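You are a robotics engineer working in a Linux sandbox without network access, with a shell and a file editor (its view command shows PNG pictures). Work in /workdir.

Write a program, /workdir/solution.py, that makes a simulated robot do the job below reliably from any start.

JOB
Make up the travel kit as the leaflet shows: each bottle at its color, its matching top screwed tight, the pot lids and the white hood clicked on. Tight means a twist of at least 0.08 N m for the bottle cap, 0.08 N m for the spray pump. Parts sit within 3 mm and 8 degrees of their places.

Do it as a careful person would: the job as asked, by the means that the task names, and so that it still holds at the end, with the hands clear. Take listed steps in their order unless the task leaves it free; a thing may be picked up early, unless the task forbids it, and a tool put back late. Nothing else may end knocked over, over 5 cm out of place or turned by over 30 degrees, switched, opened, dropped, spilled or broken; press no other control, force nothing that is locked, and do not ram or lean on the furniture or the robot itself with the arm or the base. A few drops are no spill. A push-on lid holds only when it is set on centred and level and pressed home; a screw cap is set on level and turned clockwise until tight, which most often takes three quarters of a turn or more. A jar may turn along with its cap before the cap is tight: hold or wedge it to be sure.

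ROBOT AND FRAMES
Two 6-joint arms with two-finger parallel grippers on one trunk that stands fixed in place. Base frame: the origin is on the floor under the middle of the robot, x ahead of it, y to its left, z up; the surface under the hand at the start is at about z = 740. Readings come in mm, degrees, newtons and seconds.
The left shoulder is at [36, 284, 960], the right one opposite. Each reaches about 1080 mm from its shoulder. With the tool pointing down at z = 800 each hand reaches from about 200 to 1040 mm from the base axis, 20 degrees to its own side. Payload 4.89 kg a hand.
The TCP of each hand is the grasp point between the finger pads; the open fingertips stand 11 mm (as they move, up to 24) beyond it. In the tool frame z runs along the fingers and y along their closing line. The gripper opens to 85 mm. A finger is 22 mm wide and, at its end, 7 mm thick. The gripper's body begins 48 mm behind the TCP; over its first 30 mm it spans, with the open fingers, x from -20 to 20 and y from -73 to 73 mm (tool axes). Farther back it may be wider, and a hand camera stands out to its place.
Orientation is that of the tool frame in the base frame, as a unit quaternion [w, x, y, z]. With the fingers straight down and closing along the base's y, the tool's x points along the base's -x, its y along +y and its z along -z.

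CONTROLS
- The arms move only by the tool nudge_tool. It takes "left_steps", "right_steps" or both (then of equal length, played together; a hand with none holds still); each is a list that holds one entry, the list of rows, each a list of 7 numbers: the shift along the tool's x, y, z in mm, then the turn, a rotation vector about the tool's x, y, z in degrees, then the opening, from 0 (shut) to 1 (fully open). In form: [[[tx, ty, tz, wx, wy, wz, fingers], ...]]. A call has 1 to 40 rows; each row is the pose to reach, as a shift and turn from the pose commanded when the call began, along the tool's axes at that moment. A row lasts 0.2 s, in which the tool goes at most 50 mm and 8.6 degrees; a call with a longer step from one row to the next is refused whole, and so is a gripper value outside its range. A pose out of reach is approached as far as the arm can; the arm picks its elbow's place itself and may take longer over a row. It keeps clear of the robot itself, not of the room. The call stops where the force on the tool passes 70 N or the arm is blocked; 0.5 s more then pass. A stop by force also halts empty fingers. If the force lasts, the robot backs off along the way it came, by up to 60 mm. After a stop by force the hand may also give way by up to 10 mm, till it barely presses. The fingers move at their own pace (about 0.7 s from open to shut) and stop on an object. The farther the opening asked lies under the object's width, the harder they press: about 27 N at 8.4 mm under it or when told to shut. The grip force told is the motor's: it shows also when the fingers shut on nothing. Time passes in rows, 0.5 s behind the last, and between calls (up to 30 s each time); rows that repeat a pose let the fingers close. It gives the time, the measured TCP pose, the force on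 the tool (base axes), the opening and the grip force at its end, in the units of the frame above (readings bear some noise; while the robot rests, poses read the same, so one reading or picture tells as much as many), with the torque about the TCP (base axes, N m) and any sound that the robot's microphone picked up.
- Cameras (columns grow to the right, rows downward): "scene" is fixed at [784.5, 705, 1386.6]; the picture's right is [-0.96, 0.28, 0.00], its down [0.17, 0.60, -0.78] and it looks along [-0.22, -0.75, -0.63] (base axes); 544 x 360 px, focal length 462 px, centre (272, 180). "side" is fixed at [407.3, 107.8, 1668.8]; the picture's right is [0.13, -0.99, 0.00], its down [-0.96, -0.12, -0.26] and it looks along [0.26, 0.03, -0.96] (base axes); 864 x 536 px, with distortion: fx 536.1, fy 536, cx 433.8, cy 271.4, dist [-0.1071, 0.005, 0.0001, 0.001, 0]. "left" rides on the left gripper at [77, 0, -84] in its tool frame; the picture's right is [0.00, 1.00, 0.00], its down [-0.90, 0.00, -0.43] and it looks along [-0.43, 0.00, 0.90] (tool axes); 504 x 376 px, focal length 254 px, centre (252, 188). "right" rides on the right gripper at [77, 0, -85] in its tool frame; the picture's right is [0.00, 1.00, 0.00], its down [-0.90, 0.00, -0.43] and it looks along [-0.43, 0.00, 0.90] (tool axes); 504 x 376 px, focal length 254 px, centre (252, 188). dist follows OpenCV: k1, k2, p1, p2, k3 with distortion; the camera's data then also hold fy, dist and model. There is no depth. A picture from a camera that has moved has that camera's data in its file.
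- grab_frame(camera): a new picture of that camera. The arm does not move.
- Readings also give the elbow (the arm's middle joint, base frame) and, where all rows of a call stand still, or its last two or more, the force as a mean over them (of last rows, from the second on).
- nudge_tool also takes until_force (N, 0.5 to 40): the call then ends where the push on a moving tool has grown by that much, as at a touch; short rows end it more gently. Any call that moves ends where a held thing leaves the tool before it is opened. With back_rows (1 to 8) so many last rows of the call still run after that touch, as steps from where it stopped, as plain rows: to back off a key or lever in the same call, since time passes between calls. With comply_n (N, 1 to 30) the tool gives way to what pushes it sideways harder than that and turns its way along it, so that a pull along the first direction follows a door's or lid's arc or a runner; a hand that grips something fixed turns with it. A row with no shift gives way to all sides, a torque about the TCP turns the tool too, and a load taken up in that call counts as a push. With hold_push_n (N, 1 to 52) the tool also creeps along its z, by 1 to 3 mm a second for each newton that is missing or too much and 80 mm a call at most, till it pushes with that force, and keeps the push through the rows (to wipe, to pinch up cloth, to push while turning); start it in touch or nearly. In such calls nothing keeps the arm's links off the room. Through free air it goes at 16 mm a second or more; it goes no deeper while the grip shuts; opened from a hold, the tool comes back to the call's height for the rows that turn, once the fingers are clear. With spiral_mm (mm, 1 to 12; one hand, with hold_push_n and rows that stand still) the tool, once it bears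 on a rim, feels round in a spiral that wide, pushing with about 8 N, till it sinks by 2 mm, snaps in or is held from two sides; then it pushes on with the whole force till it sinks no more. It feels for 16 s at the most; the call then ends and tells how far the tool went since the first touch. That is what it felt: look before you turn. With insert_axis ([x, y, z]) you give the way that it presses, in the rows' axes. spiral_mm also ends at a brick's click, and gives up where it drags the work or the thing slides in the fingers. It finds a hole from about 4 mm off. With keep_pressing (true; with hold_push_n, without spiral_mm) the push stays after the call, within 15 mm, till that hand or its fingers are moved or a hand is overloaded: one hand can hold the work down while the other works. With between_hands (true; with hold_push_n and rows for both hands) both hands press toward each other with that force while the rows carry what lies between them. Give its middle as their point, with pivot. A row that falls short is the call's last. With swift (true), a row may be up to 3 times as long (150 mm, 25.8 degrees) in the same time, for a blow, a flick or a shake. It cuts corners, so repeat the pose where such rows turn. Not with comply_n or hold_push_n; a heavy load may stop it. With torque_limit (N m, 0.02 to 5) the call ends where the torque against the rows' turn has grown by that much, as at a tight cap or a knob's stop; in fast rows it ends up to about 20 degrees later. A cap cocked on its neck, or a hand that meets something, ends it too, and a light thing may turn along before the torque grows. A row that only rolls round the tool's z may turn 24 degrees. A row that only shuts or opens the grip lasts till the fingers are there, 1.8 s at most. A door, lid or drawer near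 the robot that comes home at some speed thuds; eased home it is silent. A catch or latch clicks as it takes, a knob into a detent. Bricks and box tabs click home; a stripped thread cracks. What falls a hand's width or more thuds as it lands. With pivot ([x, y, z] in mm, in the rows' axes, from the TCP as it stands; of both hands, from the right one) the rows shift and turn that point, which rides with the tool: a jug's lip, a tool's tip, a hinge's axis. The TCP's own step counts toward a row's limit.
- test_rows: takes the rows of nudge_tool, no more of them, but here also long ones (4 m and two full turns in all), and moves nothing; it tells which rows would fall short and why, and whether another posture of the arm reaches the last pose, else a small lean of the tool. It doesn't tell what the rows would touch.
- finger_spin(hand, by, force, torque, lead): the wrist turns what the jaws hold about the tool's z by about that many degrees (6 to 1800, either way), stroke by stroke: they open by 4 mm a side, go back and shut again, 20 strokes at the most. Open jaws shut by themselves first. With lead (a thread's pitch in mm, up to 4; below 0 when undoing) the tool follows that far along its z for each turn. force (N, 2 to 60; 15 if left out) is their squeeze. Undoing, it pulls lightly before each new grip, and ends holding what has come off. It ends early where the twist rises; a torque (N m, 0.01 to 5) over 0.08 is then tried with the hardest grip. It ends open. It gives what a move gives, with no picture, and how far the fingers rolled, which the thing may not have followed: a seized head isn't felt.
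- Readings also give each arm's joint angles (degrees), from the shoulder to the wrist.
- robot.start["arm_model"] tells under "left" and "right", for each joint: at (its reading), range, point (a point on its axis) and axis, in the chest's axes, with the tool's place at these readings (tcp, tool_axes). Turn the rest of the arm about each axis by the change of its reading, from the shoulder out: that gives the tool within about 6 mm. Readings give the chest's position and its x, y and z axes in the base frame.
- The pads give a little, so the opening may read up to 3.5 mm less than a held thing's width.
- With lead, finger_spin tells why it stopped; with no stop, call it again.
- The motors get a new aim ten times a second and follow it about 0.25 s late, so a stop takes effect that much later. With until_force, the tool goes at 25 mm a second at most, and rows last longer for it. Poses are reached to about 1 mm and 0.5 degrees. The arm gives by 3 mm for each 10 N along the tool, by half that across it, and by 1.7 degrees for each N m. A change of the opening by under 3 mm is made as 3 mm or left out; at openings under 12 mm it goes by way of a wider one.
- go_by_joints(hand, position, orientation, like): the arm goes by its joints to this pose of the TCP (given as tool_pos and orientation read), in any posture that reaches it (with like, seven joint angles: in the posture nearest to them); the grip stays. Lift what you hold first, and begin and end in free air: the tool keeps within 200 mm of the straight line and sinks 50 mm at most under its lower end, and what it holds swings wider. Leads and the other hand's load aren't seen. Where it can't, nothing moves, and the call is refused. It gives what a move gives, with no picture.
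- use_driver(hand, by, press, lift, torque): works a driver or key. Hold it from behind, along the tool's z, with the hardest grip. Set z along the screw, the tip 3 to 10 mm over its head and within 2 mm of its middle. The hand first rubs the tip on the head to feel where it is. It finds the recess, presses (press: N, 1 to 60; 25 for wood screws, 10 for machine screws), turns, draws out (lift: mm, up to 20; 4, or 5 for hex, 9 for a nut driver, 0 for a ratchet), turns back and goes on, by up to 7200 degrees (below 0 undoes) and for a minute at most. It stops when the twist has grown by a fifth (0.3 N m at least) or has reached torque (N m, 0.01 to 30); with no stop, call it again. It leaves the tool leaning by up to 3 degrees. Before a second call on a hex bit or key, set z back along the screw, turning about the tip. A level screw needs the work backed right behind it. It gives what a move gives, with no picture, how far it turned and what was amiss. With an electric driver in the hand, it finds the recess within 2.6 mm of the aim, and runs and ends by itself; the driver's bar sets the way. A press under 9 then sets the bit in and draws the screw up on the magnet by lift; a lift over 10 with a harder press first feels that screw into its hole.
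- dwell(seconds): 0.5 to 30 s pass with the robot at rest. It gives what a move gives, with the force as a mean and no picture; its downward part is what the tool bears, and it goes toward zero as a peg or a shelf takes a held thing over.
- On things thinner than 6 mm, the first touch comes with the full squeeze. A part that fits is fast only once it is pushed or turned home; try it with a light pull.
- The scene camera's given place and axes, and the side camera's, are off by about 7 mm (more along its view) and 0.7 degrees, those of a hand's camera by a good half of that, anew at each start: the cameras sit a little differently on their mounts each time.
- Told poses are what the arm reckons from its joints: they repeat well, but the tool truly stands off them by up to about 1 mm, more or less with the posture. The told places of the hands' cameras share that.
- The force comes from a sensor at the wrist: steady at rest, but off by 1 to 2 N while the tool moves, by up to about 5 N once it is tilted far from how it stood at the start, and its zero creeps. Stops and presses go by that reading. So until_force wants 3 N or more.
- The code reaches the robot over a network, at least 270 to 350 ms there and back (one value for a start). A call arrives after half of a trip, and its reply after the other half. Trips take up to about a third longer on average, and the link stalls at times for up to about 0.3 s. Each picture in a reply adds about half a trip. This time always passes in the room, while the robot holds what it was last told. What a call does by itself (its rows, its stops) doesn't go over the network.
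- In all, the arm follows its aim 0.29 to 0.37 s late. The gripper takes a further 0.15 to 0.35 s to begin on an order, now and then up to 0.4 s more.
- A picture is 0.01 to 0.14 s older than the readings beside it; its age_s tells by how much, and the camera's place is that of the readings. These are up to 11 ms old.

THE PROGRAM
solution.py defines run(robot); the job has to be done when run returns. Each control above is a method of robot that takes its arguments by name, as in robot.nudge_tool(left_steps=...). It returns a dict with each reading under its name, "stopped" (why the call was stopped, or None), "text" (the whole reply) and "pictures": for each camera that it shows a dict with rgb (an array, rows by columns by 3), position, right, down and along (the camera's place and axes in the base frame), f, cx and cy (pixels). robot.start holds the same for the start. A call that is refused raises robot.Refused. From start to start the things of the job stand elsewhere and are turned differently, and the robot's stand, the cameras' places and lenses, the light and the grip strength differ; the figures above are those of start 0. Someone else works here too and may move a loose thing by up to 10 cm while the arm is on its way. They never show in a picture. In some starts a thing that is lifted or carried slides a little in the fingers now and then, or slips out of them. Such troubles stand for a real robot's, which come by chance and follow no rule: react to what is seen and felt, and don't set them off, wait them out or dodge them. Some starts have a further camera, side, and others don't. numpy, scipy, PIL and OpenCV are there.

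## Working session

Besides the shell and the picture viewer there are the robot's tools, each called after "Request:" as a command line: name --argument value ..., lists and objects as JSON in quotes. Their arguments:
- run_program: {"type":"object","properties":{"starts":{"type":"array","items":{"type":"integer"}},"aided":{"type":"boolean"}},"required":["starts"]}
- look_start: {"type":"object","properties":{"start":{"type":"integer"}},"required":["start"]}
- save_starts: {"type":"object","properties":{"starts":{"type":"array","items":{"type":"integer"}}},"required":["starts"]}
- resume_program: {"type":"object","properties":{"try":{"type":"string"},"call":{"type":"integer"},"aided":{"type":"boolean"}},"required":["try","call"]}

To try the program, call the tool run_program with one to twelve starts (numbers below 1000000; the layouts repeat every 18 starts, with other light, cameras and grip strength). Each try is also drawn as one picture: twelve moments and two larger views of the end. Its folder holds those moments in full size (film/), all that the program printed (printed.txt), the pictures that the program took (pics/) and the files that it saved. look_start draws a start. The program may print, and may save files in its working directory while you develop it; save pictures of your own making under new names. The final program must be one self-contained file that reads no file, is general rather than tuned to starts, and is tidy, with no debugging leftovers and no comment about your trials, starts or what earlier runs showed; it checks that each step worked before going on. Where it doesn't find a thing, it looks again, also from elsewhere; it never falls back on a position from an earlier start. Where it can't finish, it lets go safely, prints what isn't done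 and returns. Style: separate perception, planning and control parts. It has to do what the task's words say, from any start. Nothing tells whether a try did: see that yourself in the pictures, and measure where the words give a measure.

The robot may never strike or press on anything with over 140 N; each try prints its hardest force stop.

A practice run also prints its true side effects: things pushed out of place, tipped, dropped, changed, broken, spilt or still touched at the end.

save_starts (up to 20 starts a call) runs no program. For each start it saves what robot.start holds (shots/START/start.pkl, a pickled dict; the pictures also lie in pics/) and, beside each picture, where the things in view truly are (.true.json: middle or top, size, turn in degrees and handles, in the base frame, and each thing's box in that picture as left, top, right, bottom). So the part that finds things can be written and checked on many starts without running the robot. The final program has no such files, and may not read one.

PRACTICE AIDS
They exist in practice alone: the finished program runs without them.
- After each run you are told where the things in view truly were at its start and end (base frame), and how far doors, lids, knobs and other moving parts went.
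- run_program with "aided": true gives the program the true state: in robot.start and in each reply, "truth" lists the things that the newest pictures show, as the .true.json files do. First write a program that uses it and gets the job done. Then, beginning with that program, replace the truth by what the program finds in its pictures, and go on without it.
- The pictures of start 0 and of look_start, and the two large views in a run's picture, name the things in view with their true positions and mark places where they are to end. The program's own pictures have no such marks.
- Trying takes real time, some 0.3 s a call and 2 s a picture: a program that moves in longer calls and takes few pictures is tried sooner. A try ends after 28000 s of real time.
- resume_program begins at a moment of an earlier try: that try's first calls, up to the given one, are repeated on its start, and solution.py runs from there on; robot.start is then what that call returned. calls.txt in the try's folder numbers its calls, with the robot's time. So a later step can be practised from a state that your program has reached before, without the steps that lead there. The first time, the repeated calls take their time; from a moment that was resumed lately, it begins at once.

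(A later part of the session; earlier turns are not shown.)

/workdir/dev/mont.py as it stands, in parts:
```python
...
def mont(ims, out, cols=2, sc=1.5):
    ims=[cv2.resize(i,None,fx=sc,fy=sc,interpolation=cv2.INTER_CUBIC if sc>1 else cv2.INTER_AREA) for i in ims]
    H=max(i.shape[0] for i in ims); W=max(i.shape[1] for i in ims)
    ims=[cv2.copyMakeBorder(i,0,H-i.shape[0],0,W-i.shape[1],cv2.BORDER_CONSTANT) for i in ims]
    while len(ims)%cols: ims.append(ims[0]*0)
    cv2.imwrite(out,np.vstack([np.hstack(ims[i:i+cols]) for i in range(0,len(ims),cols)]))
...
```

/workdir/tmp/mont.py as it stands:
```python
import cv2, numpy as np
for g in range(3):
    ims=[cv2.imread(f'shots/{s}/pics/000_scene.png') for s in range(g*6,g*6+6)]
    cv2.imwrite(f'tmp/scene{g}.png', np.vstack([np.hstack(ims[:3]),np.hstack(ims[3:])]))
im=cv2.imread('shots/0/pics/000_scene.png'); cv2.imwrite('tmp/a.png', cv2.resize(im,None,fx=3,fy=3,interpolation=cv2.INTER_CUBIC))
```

```bash
cd /workdir; ls; ls dev runs; cat dev/base.py; cat dev/e6.py; cat dev/mont.py
```

```text
dev
pics
runs
shots
solution.py
start0
tmp
dev:
base.py
e2.py
e3.py
e4.py
e5.py
e6.py
m1.py
m2.py
m3.py
m4.py
mont.py

runs:
002_start3
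003_start0
004_start0
005_start0
006_start0
007_start1
007_start2
007_start3
007_start4
007_start5
007_start6
008_start0
import numpy as np, pickle
from scipy.spatial.transform import Rotation as Ro

def qR(q): return Ro.from_quat([q[1],q[2],q[3],q[0]]).as_matrix()
def down(yaw, pitch=0):
    c,s=np.cos(np.radians(yaw)),np.sin(np.radians(yaw))
    x=np.array([c,s,0]); z=np.array([0,0,-1.]); y=np.cross(z,x)
    return np.c_[x,y,z]@Ro.from_euler('y',pitch,degrees=True).as_matrix()
PICS=[]
class Arm:
    def __init__(s,robot,h):
        s.r=robot; s.h=h; st=robot.start
        s.p=np.array(st[h+'_tool_pos']); s.R=qR(st[h+'_orientation']); s.g=min(1.0,st[h+'_finger_gap']/85)
    def rep(s,o,tag=''):
        h=s.h
        ex=[l[:90] for l in o['text'].split('\n') if not l.startswith(('left','right','chest','time','stops so far'))]
        if tag or ex or np.linalg.norm(s.p-o[h+'_tool_pos'])>2: print(tag,h[0],'want',s.p.round(1),'got',o[h+'_tool_pos'],'F',o[h+'_wrist_force'],'Tz',o[h+'_torque'][2],'gap',o[h+'_finger_gap'],'t',o['time'],ex)
    def move(s,p,R=None,g=None,step=35,hold=0,tag='',**kw):
        R=s.R if R is None else R; p=np.array(p,float); g=s.g if g is None else g
        d=s.R.T@(p-s.p); w=Ro.from_matrix(s.R.T@R).as_rotvec(degrees=True)
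        n=int(max(1,np.ceil(np.linalg.norm(d)/step),np.ceil(np.linalg.norm(w)/8)))
        rows=[list(d*(i+1)/n)+list(w*(i+1)/n)+[g] for i in range(n)]
        rows+= [rows[-1]]*hold
        rows=[[float(v) for v in r] for r in rows]
        o=s.r.nudge_tool(**{s.h+'_steps':[rows]},**kw)
        s.p=p; s.R=R; s.g=g
        s.rep(o,tag)
        if o['stopped'] or kw: s.p=np.array(o[s.h+'_tool_pos'])
        return o
    def sync(s,o):
        s.p=np.array(o[s.h+'_tool_pos']); s.R=qR(o[s.h+'_orientation']); s.g=o[s.h+'_finger_gap']/85
    def grip(s,g,tag='grip'): return s.move(s.p,g=g,tag=tag)
    def shot(s,cam=None):
        o=s.r.grab_frame(camera=cam or s.h); PICS.append(o); pickle.dump(PICS,open('pics.pkl','wb')); return o
u=np.array([1,1,0])/2**.5; v=np.array([1,-1,0])/2**.5; z=np.array([0,0,1.])
ROW=np.array([702.0,-24.2,740.])
def run(robot):
    L=Arm(robot,'left')
    t=ROW
    L.move(t+z*150,down(135),g=.42); L.move(t+z*98,step=10); o=L.grip(0); t0=o['left_torque'][2]
    def rot(a):
        R=L.R@Ro.from_euler('z',a,degrees=True).as_matrix(); rep=L.rep; L.rep=lambda *a:None; o=L.move(L.p,R,hold=2); L.rep=rep; return o['left_torque'][2]
    print('undo',t0,[rot(-1.5) for i in range(14)])
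    print('do',[rot(2) for i in range(16)])
    for tq in (.2,.3,.45):
        o=robot.finger_spin(hand='left',by=200,force=20,torque=tq,lead=3); L.rep(o,'SPIN%.2f'%tq); L.sync(o)
    L.move(t+z*150,down(135))
    t=ROW+54*u+np.array([0.2,0,0]); L.move(t+z*150,g=.42); L.move(t+z*98,step=10)
    o=robot.finger_spin(hand='left',by=-900,force=20,lead=-3); L.rep(o,'UNDO'); L.sync(o); L.g=0
    L.move(t+z*135); L.move(t+z*135,down(135)); o=L.shot(); print([ (q['centre'],q['tilt']) for q in o['truth'] if 'cap' in q['name']])
    for off in (0,1,1.5,2,3,4):
        L.move(t+z*118+u*off); L.move(t+z*90+u*off,until_force=4,step=2,tag='off%.1f'%off)
        o=L.move(L.p,hold=7,hold_push_n=6,tag='   push'); L.move(L.p+z*15); o=L.move(t+z*125); L.p=np.array(o['left_tool_pos'])
import cv2, numpy as np, glob, sys
def mont(ims, out, cols=2, sc=1.5):
    ims=[cv2.resize(i,None,fx=sc,fy=sc,interpolation=cv2.INTER_CUBIC if sc>1 else cv2.INTER_AREA) for i in ims]
    H=max(i.shape[0] for i in ims); W=max(i.shape[1] for i in ims)
    ims=[cv2.copyMakeBorder(i,0,H-i.shape[0],0,W-i.shape[1],cv2.BORDER_CONSTANT) for i in ims]
    while len(ims)%cols: ims.append(ims[0]*0)
    cv2.imwrite(out,np.vstack([np.hstack(ims[i:i+cols]) for i in range(0,len(ims),cols)]))
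if __name__=='__main__':
    d=sys.argv[1]; fs=[f for f in sorted(glob.glob(d+'/pics/*.png')) if '/000_' not in f]
    sel=eval('np.array(fs)['+sys.argv[2]+']'); print(len(fs),[s.split('/')[-1] for s in sel])
    g=float(sys.argv[6]) if len(sys.argv)>6 else 1
    mont([(255*(cv2.imread(str(f))/255)**g).astype(np.uint8) for f in sel],sys.argv[3],int(sys.argv[4]),float(sys.argv[5]))
```

```bash
cd /workdir; cat dev/m2.py; cat dev/e4.py; cat dev/e5.py; python3 -c "
import json
d=json.load(open('shots/0/pics/000_scene.true.json'))
print(json.dumps(d)[:3500])
"; ls shots/0 shots/0/pics shots/1/pics
```

```text
import pickle, numpy as np, cv2, sys
sys.path.insert(0,'dev')
from mont import mont
from scipy.spatial.transform import Rotation as Ro
from scipy.optimize import least_squares
from scipy.ndimage import map_coordinates
P=[o['pictures']['left'] for o in pickle.load(open('runs/003_start0/pics.pkl','rb'))]
P2=[o['pictures']['left'] for o in pickle.load(open('runs/004_start0/pics.pkl','rb')) if 'left' in o['pictures']]
def cam(c,m):
    R=np.c_[c['right'],c['down'],c['along']]
    return c['position']+R@m[:3], R@Ro.from_rotvec(m[3:6],degrees=True).as_matrix()
def proj(c,m,X):
    p,R=cam(c,m); d=(X-p)@R
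    return np.stack([c['cx']+m[6]+c['f']*d[...,0]/d[...,2], c['cy']+m[7]+c['f']*d[...,1]/d[...,2]],-1)
def W(g,uv):
    a=np.radians(g[3]); u=np.array([np.cos(a),np.sin(a),0]); v=np.array([np.sin(a),-np.cos(a),0])
    return g[:3]+uv[...,:1]*u+uv[...,1:2]*v
def pts(g):
    s,h=g[4:6]; A=[];N=[]
    for k in (-1,0,1):
        for n in [(1,0),(-1,0),(0,1),(0,-1)]:
            n=np.array(n); t=np.array([-n[1],n[0]])
            for q in np.linspace(-14,14,6): A.append(np.array([k*s,0])+h*n+q*t); N.append(n)
    return np.array(A),np.array(N)
g=np.array([684+28/2**.5,-6-28/2**.5,768,45,54,20.5]); m=np.zeros(8)
views=[P[i] for i in (0,1,2,3,4,5,6,8)]+[P2[0]]
if __name__=='__main__':
  for it,rng in enumerate([6,4.5,4,4]):
    obs=[]
    A,N=pts(g)
    for c in views:
        ts=np.linspace(-rng,rng,41)
        q=proj(c,m,W(g,A[:,None]+ts[None,:,None]*N[:,None]))
        lin=(c['rgb']/255.)
        im=lin.max(2)-lin.min(2)
        pr=map_coordinates(im,[q[...,1],q[...,0]],order=1)
        mx=pr.max(1,keepdims=True); w=np.clip(pr-0.4*mx,0,None)
        t=(w*ts).sum(1)/(w.sum(1)+1e-9); ok=(mx[:,0]>.1)&(w[:,0]==0)&(w[:,-1]==0)
        q0=proj(c,m,W(g,A+t[:,None]*N)); T=np.c_[-N[:,1],N[:,0]]
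        d=proj(c,m,W(g,A+t[:,None]*N+T))-q0; n=np.c_[d[:,1],-d[:,0]]; n/=np.linalg.norm(n,axis=1)[:,None]
        obs.append((q0,n,ok))
    def res(x):
        g=x[:6]; m=x[6:14]; A,N=pts(g)
        return np.concatenate([((proj(c,m,W(g,A))-q0)*n).sum(1)[ok] for c,(q0,n,ok) in zip(views,obs)]+[m[:3]/4*.3,m[3:6]/.4*.3,(m[6:]+.5)*100])
    r=least_squares(res,np.r_[g,m],loss='soft_l1',f_scale=.3); g=r.x[:6]; m=r.x[6:]
    print(g.round(2),m.round(2),np.median(abs(r.fun)),len(r.fun))
  for c,(q0,n,ok) in zip(views,obs): e=((proj(c,m,W(g,pts(g)[0]))-q0)*n).sum(1)[ok]; print(ok.sum(),e.std().round(2))
  pickle.dump((g,m),open('tmp/cal0.pkl','wb'))
  outs=[]
  for c in (P[8],P[7]):
    s=7; a,b=np.meshgrid(np.arange(-100,100,1/s),np.arange(-100,40,1/s))
    q=proj(c,m,W(g,np.stack([a,b],-1))).astype(np.float32)
    im=cv2.remap(c['rgb'][...,::-1].copy(),q[...,0],q[...,1],cv2.INTER_CUBIC); im=(255*(im/255)**.5).astype(np.uint8)
    for k in range(-100,100,10):
        cv2.line(im,(int((k+100)*s),0),(int((k+100)*s),9999),(0,160,0) if k else (0,0,255),1); cv2.putText(im,str(k),(int((k+100)*s),12),0,.4,(0,0,255))
        cv2.line(im,(0,int((k+100)*s)),(9999,int((k+100)*s)),(0,160,0) if k else (0,0,255),1); cv2.putText(im,str(k),(0,int((k+100)*s)),0,.4,(0,0,255))
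    outs.append(im)
  mont(outs[:1],'tmp/a.png',1,1)
ROW=np.array([702.2,-24.1,740.])
def run(robot):
    L=Arm(robot,'left')
    a=np.radians(-61); d=np.array([np.cos(a),np.sin(a),0])
    c=np.array([619.4,137.3,753.3])+18*d
    L.move(c+z*170,down(215),g=.45)
    L.move(c+z*170,down(299,-20))
    R=L.R; L.move(c-R[:,2]*17+z*50); L.shot(); L.move(c-R[:,2]*17,until_force=8,step=5,tag='down'); L.grip(0); L.move(c+z*170); L.shot()
    t=ROW-u*54
    R=down(-45,70)
    o=L.move(t-v*60+z*190,R); print(o['left_joint angles'])
    L.move(t+z*(84+54+10)-R[:,2]*17); L.shot(); L.shot('scene')
    L.move(t+z*80-R[:,2]*17,until_force=4,step=5,tag='PUMP'); L.shot()
    L.grip(.45); L.shot()
    L.move(L.p-R[:,2]*50+z*10); L.shot()
    L.move(t+z*190-v*60); L.move(t+z*190-v*60,down(-45)); L.move(t+z*190,down(225));L.move(t+z*160,down(135)); L.shot()
    L.move(t+z*102,until_force=8,step=5,tag='regrasp'); L.grip(0)
    L.move(t+z*95,until_force=4,step=2,tag='press')
    o=robot.finger_spin(hand='left',by=900,force=20,torque=.14,lead=3); L.rep(o,'SPIN'); L.sync(o); L.shot()
    L.move(t+z*170,down(135)); L.shot()
    h=np.array([508,-16,740.])
    L.move(h+z*170); L.move(h+z*60); L.shot(); L.move(h+z*32,until_force=8,step=5); L.grip(0); L.move(h+z*190); L.move(t+z*190); L.shot()
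    L.move(t+z*150); L.move(t+z*110,until_force=4,step=3,tag='hood touch'); L.shot()
    for f in (10,15,20,25):
        o=L.move(L.p,hold=9,hold_push_n=f,tag='push%d'%f)
    L.grip(.42); L.shot(); L.move(t+z*190); L.shot()
    for (x,y),k in [((567,43),-1),((773,253),1)]:
        h=np.array([x,y,740.]); t=ROW+u*54*k-v*56
        L.move(h+z*160,g=.6); L.move(h+z*70); L.move(h+z*37,until_force=8,step=5); L.grip(0); L.move(h+z*160); L.move(t+z*160); L.shot()
        L.move(t+z*72); L.move(t+z*40,until_force=5,step=3,tag='POT'); L.shot(); L.grip(.55); L.move(t+z*160)
    for (x,y),k in [((499,70),-1),((425,-3),1)]:
        h=np.array([x,y,740.]); t=ROW+u*54*k-v*56
        L.move(h+z*160,g=.62); L.move(h+z*50); L.move(h+z*25,until_force=8,step=5); L.grip(0); L.move(h+z*160); L.move(t+z*160); L.shot()
        L.move(t+z*80); L.move(t+z*50,until_force=4,step=3,tag='LID'); L.shot()
        for f in (10,15,20,25):
            o=L.move(L.p,hold=9,hold_push_n=f,tag='push%d'%f)
        L.grip(.6); L.move(t+z*160)
    h=np.array([544,120,740.]); t=ROW-v*56
    L.move(h+z*160,g=.6); L.move(h+z*90); L.move(h+z*58,until_force=8,step=5); L.grip(0); L.move(h+z*160); L.move(t+z*160); L.shot()
    L.move(t+z*92); L.move(t+z*55,until_force=4,step=3,tag='FUNNEL'); L.shot(); L.grip(.48); L.move(t+z*160); L.shot()
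    L.move(t+z*100-v*80,down(135,-35)); L.shot()
def run(robot):
    L=Arm(robot,'left'); R=Arm(robot,'right'); L.rep=lambda o,t='':None; R.rep=L.rep
    R.move([380,-420,1150])
    T=robot.start['truth']
    T=T['things'] if isinstance(T,dict) else T
    def near(o,name,p):
        TT=o.get('truth',[]); TT=TT['things'] if isinstance(TT,dict) else TT
        c=[t for t in TT if t['name']==name]
        return min(c,key=lambda t:np.linalg.norm(np.array(t['centre'])-p)) if c else None
    for t in T:
        n=t['name']
        if not any(k in n for k in ('bottle','pot','hood','funnel')): continue
        c=np.array(t['centre'])
        if np.hypot(c[0]-60,c[1]-420)>850: continue
        w,h=t['size'][0],t['size'][2]
        def clear(yaw):
            y=down(yaw)[:,1]
            return min(np.linalg.norm((np.array(q['centre'])-c-s*y*(w/2+k))[:2])-min(q['size'][:2])*.7 for q in T if q is not t and 'leaf' not in q['name'] for s in (-1,1) for k in (12,30))
        yaws=[y for y in (np.arange(t['yaw']%90,400,90) if 'square' in n else np.arange(90,260,15)) if 80<y<260]
        yaw=max(yaws,key=clear)
        if clear(yaw)<8 or ((c-np.array([579,-181,0]))@u<0 and 0): continue
        zt=740+max(h-(36 if 'square' in n else 14),2)+23
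        L.move([c[0],c[1],890],down(yaw),g=(w+14)/85)
        o=L.move([c[0],c[1],zt+60]); o=robot.grab_frame(camera='left'); t1=near(o,n,c)
        if t1 and np.linalg.norm(np.array(t1['centre'])-c)>2: print('MOVED at hover',n,c,t1['centre'],t1['tilt']); L.move([c[0],c[1],890]); continue
        o=L.move([c[0],c[1],zt],until_force=8,step=5); t1=near(o,n,c)
        if t1 and np.linalg.norm(np.array(t1['centre'])-c)>2: print('MOVED at down',n,c,t1['centre'],t1['tilt']); L.move([c[0],c[1],890]); continue
        if o['stopped']: L.move([c[0],c[1],890]); continue
        o=L.grip(0); off=c-np.array(o['left_tool_pos']); log=[]; bad=False
        for k,(dz,du) in enumerate([(30,0),(100,0),(100,-80),(100,0),(10,0)]):
            o=L.move(np.array([c[0],c[1],zt+dz])+du*u); p=np.array(o['left_tool_pos']); t1=near(o,n,p+off)
            if t1:
                e=L.R.T@(np.array(t1['centre'])-p-off)
                if np.linalg.norm(e)>1.8 or t1['tilt']>1 or o['stopped']:
                    bad=True; print('  SLIP',n,k,e.round(1),'tilt',t1['tilt'],'z',t1['centre'][2],'gap',o['left_finger_gap'],o['left_gripper_force'],'t',o['time'],[l[:100] for l in o['text'].split('\n') if not l.startswith(('left','right','chest','time','truth'))])
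        o=L.move([c[0],c[1],zt],until_force=4,step=3); L.grip((w+10)/85); L.move([c[0],c[1],890])
        print(n,'BAD' if bad else 'ok',o['left_gripper_force'],o['time'])
{"time_s": 0.0, "things": [{"name": "square shampoo bottle", "centre": [862.0, 121.0, 779.0], "size": [34.0, 34.0, 78.0], "yaw": 35.0, "tilt": 0, "foot_top_z": [740.0, 818.0], "box": [115, 236, 147, 279]}, {"name": "square lotion bottle", "centre": [717.0, 163.0, 779.0], "size": [34.0, 34.0, 78.0], "yaw": -59.0, "tilt": 0, "foot_top_z": [740.0, 818.0], "box": [204, 236, 232, 279]}, {"name": "square spray bottle", "centre": [789.0, 64.0, 779.0], "size": [34.0, 34.0, 78.0], "yaw": -79.0, "tilt": 0, "foot_top_z": [740.0, 818.0], "box": [156, 206, 182, 247]}, {"name": "little pot", "centre": [773.0, 253.0, 753.0], "size": [38.0, 38.0, 27.0], "yaw": -65.0, "tilt": 0, "foot_top_z": [740.0, 767.0], "box": [183, 301, 208, 330]}, {"name": "little pot", "centre": [567.0, 43.0, 753.0], "size": [38.0, 38.0, 27.0], "yaw": -25.0, "tilt": 0, "foot_top_z": [740.0, 767.0], "box": [271, 195, 289, 216]}, {"name": "little funnel", "centre": [544.0, 120.0, 762.0], "size": [35.0, 35.0, 44.0], "yaw": -131.0, "tilt": 0, "foot_top_z": [740.0, 784.0], "box": [294, 211, 313, 235]}, {"name": "bottle cap", "centre": [622.0, -139.0, 748.0], "size": [27.0, 27.0, 17.0], "yaw": -104.0, "tilt": 0, "foot_top_z": [740.0, 757.0], "box": [227, 155, 239, 168]}, {"name": "bottle cap", "centre": [575.0, -83.0, 748.0], "size": [27.0, 27.0, 17.0], "yaw": -58.0, "tilt": 0, "foot_top_z": [740.0, 757.0], "box": [254, 165, 266, 178]}, {"name": "spray pump", "centre": [619.0, 137.0, 753.0], "size": [27.0, 27.0, 88.0], "yaw": -151.0, "tilt": 90, "foot_top_z": [737.0, 770.0], "box": [250, 229, 286, 257]}, {"name": "pump hood", "centre": [508.0, -16.0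, 752.0], "size": [24.0, 24.0, 24.0], "yaw": -100.0, "tilt": 0, "foot_top_z": [740.0, 764.0], "box": [292, 176, 304, 191]}, {"name": "pot lid", "centre": [499.0, 70.0, 746.0], "size": [40.0, 40.0, 12.0], "yaw": 73.0, "tilt": 0, "foot_top_z": [740.0, 752.0], "box": [306, 202, 326, 219]}, {"name": "pot lid", "centre": [425.0, -3.0, 746.0], "size": [40.0, 40.0, 12.0], "yaw": 73.0, "tilt": 0, "foot_top_z": [740.0, 752.0], "box": [326, 175, 345, 190]}, {"name": "travel kit leaflet", "centre": [823.0, -145.0, 873.0], "size": [420.0, 193.0, 265.0], "yaw": -135.0, "tilt": 0, "foot_top_z": [740.0, 1005.0], "box": [3, 26, 232, 255]}, {"name": "kit caddy", "centre": [684.0, -6.0, 754.0], "size": [170.0, 116.0, 28.0], "yaw": -135.0, "tilt": 0, "foot_top_z": [740.0, 768.0], "box": [173, 166, 262, 237]}]}
shots/0:
pics
start.pkl

shots/0/pics:
000_left.json
000_left.png
000_left.true.json
000_right.json
000_right.png
000_right.true.json
000_scene.json
000_scene.png
000_scene.true.json
000_side.json
000_side.png
000_side.true.json

shots/1/pics:
000_left.json
000_left.png
000_left.true.json
000_right.json
000_right.png
000_right.true.json
000_scene.json
000_scene.png
000_scene.true.json
000_side.json
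000_side.png
000_side.true.json
```

View /workdir/start0/pics/000_side.png

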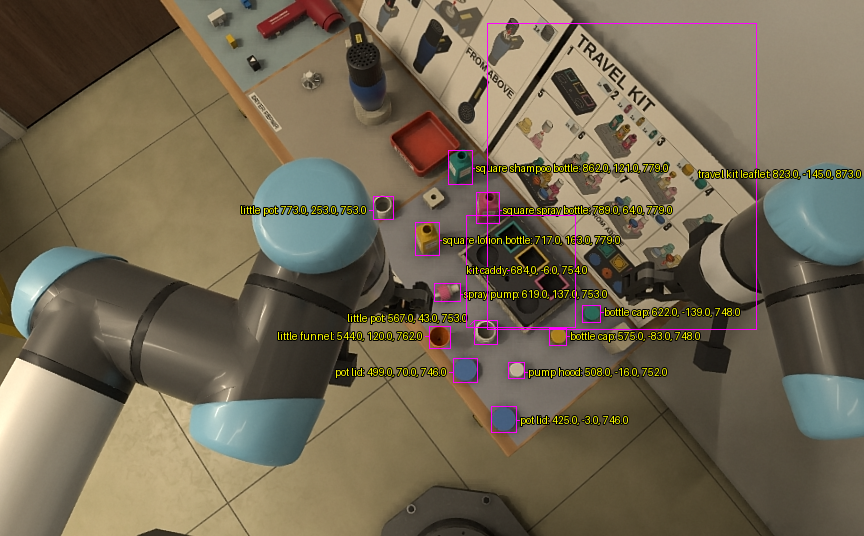

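```bash
cd /workdir; python3 - <<'E'
import sys; sys.path.insert(0,'dev')
from mont import mont
import cv2
ims=[cv2.imread(f'shots/{i}/pics/000_scene.png') for i in (1,2,3,4,5,6)]
mont(ims,'tmp/a.png',3,1.1)
E
python3 dev/mont.py runs/004_start0 0:6 tmp/b.png 3 1.2
```

```text
12 ['006_right.png', '009_right.png', '011_right.png', '013_right.png', '014_left.png', '017_right.png']
```

View /workdir/tmp/a.png

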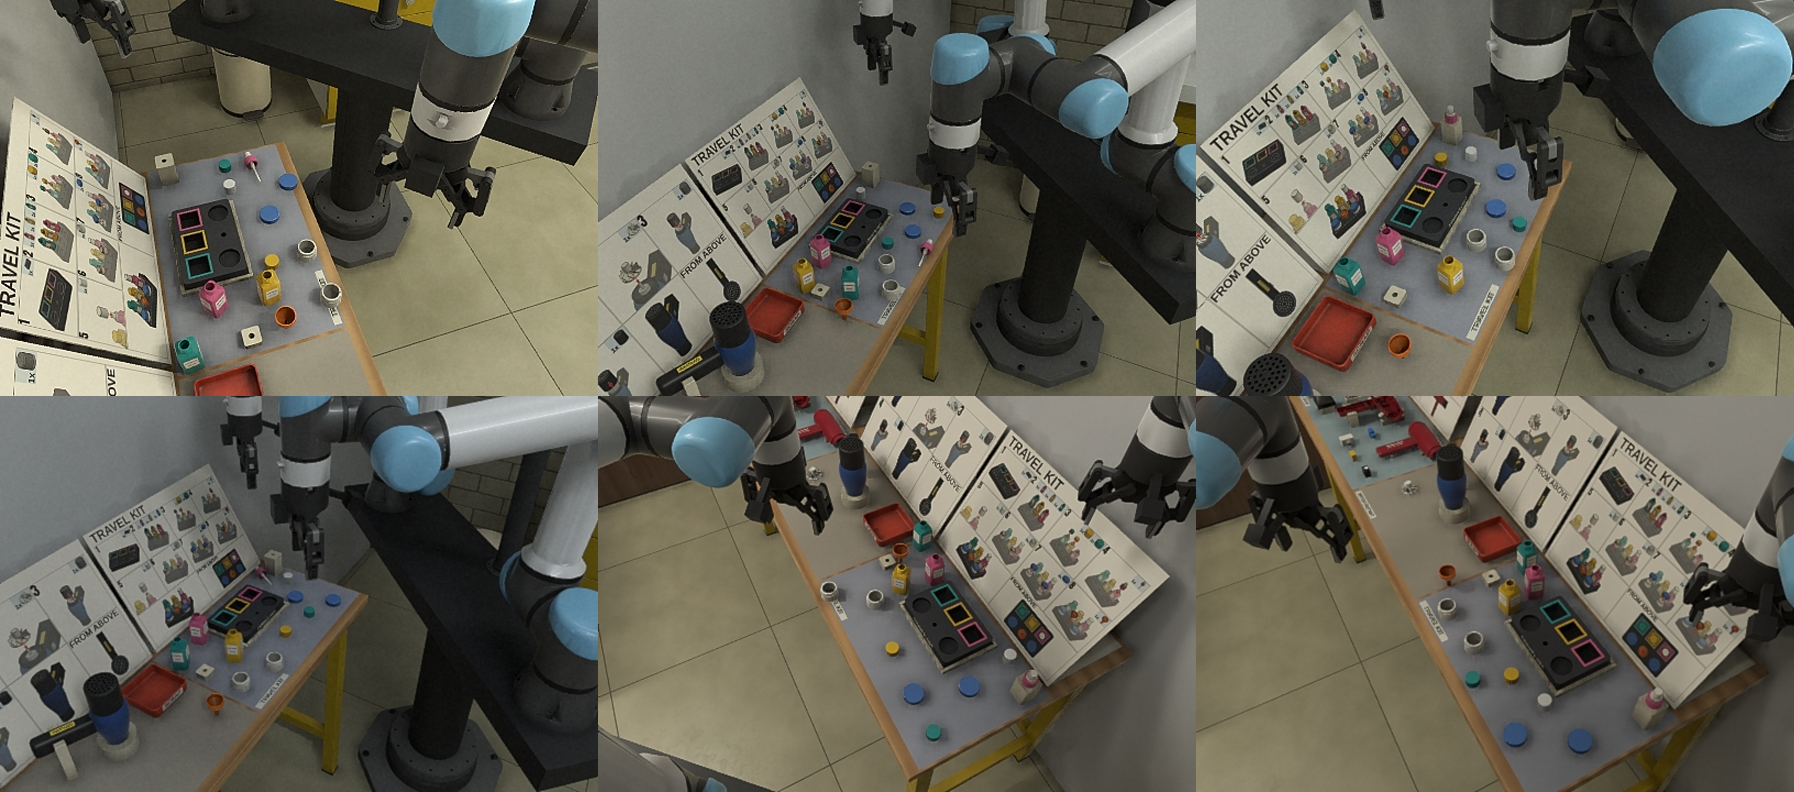

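View /workdir/tmp/b.png

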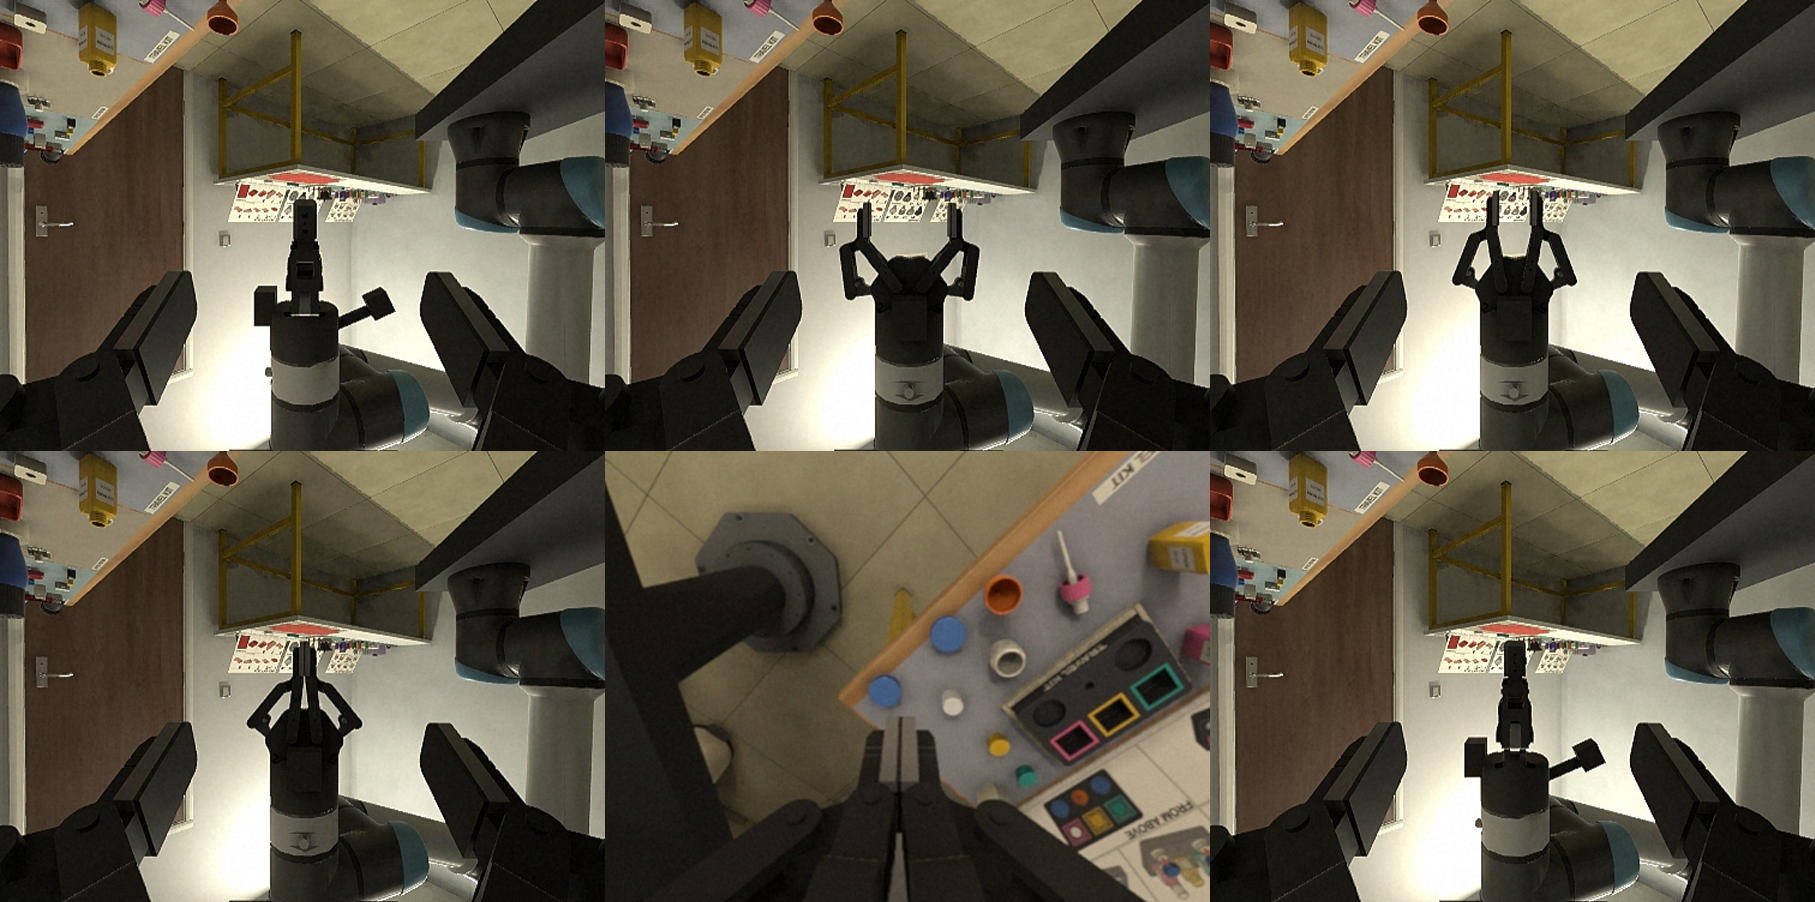

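```bash
cd /workdir; python3 dev/mont.py runs/006_start0 '[0,1,2,4,7,8,10,11,14,16,18,22]' tmp/a.png 4 0.95; python3 dev/mont.py runs/003_start0 '0:9' tmp/b.png 3 1.1
```

```text
28 ['076_left.png', '080_left.png', '085_left.png', '089_scene.png', '095_left.png', '101_left.png', '109_left.png', '112_left.png', '127_left.png', '137_left.png', '150_left.png', '181_left.png']
14 ['003_left.png', '006_left.png', '008_left.png', '011_left.png', '013_left.png', '016_left.png', '018_left.png', '020_left.png', '023_left.png']
```

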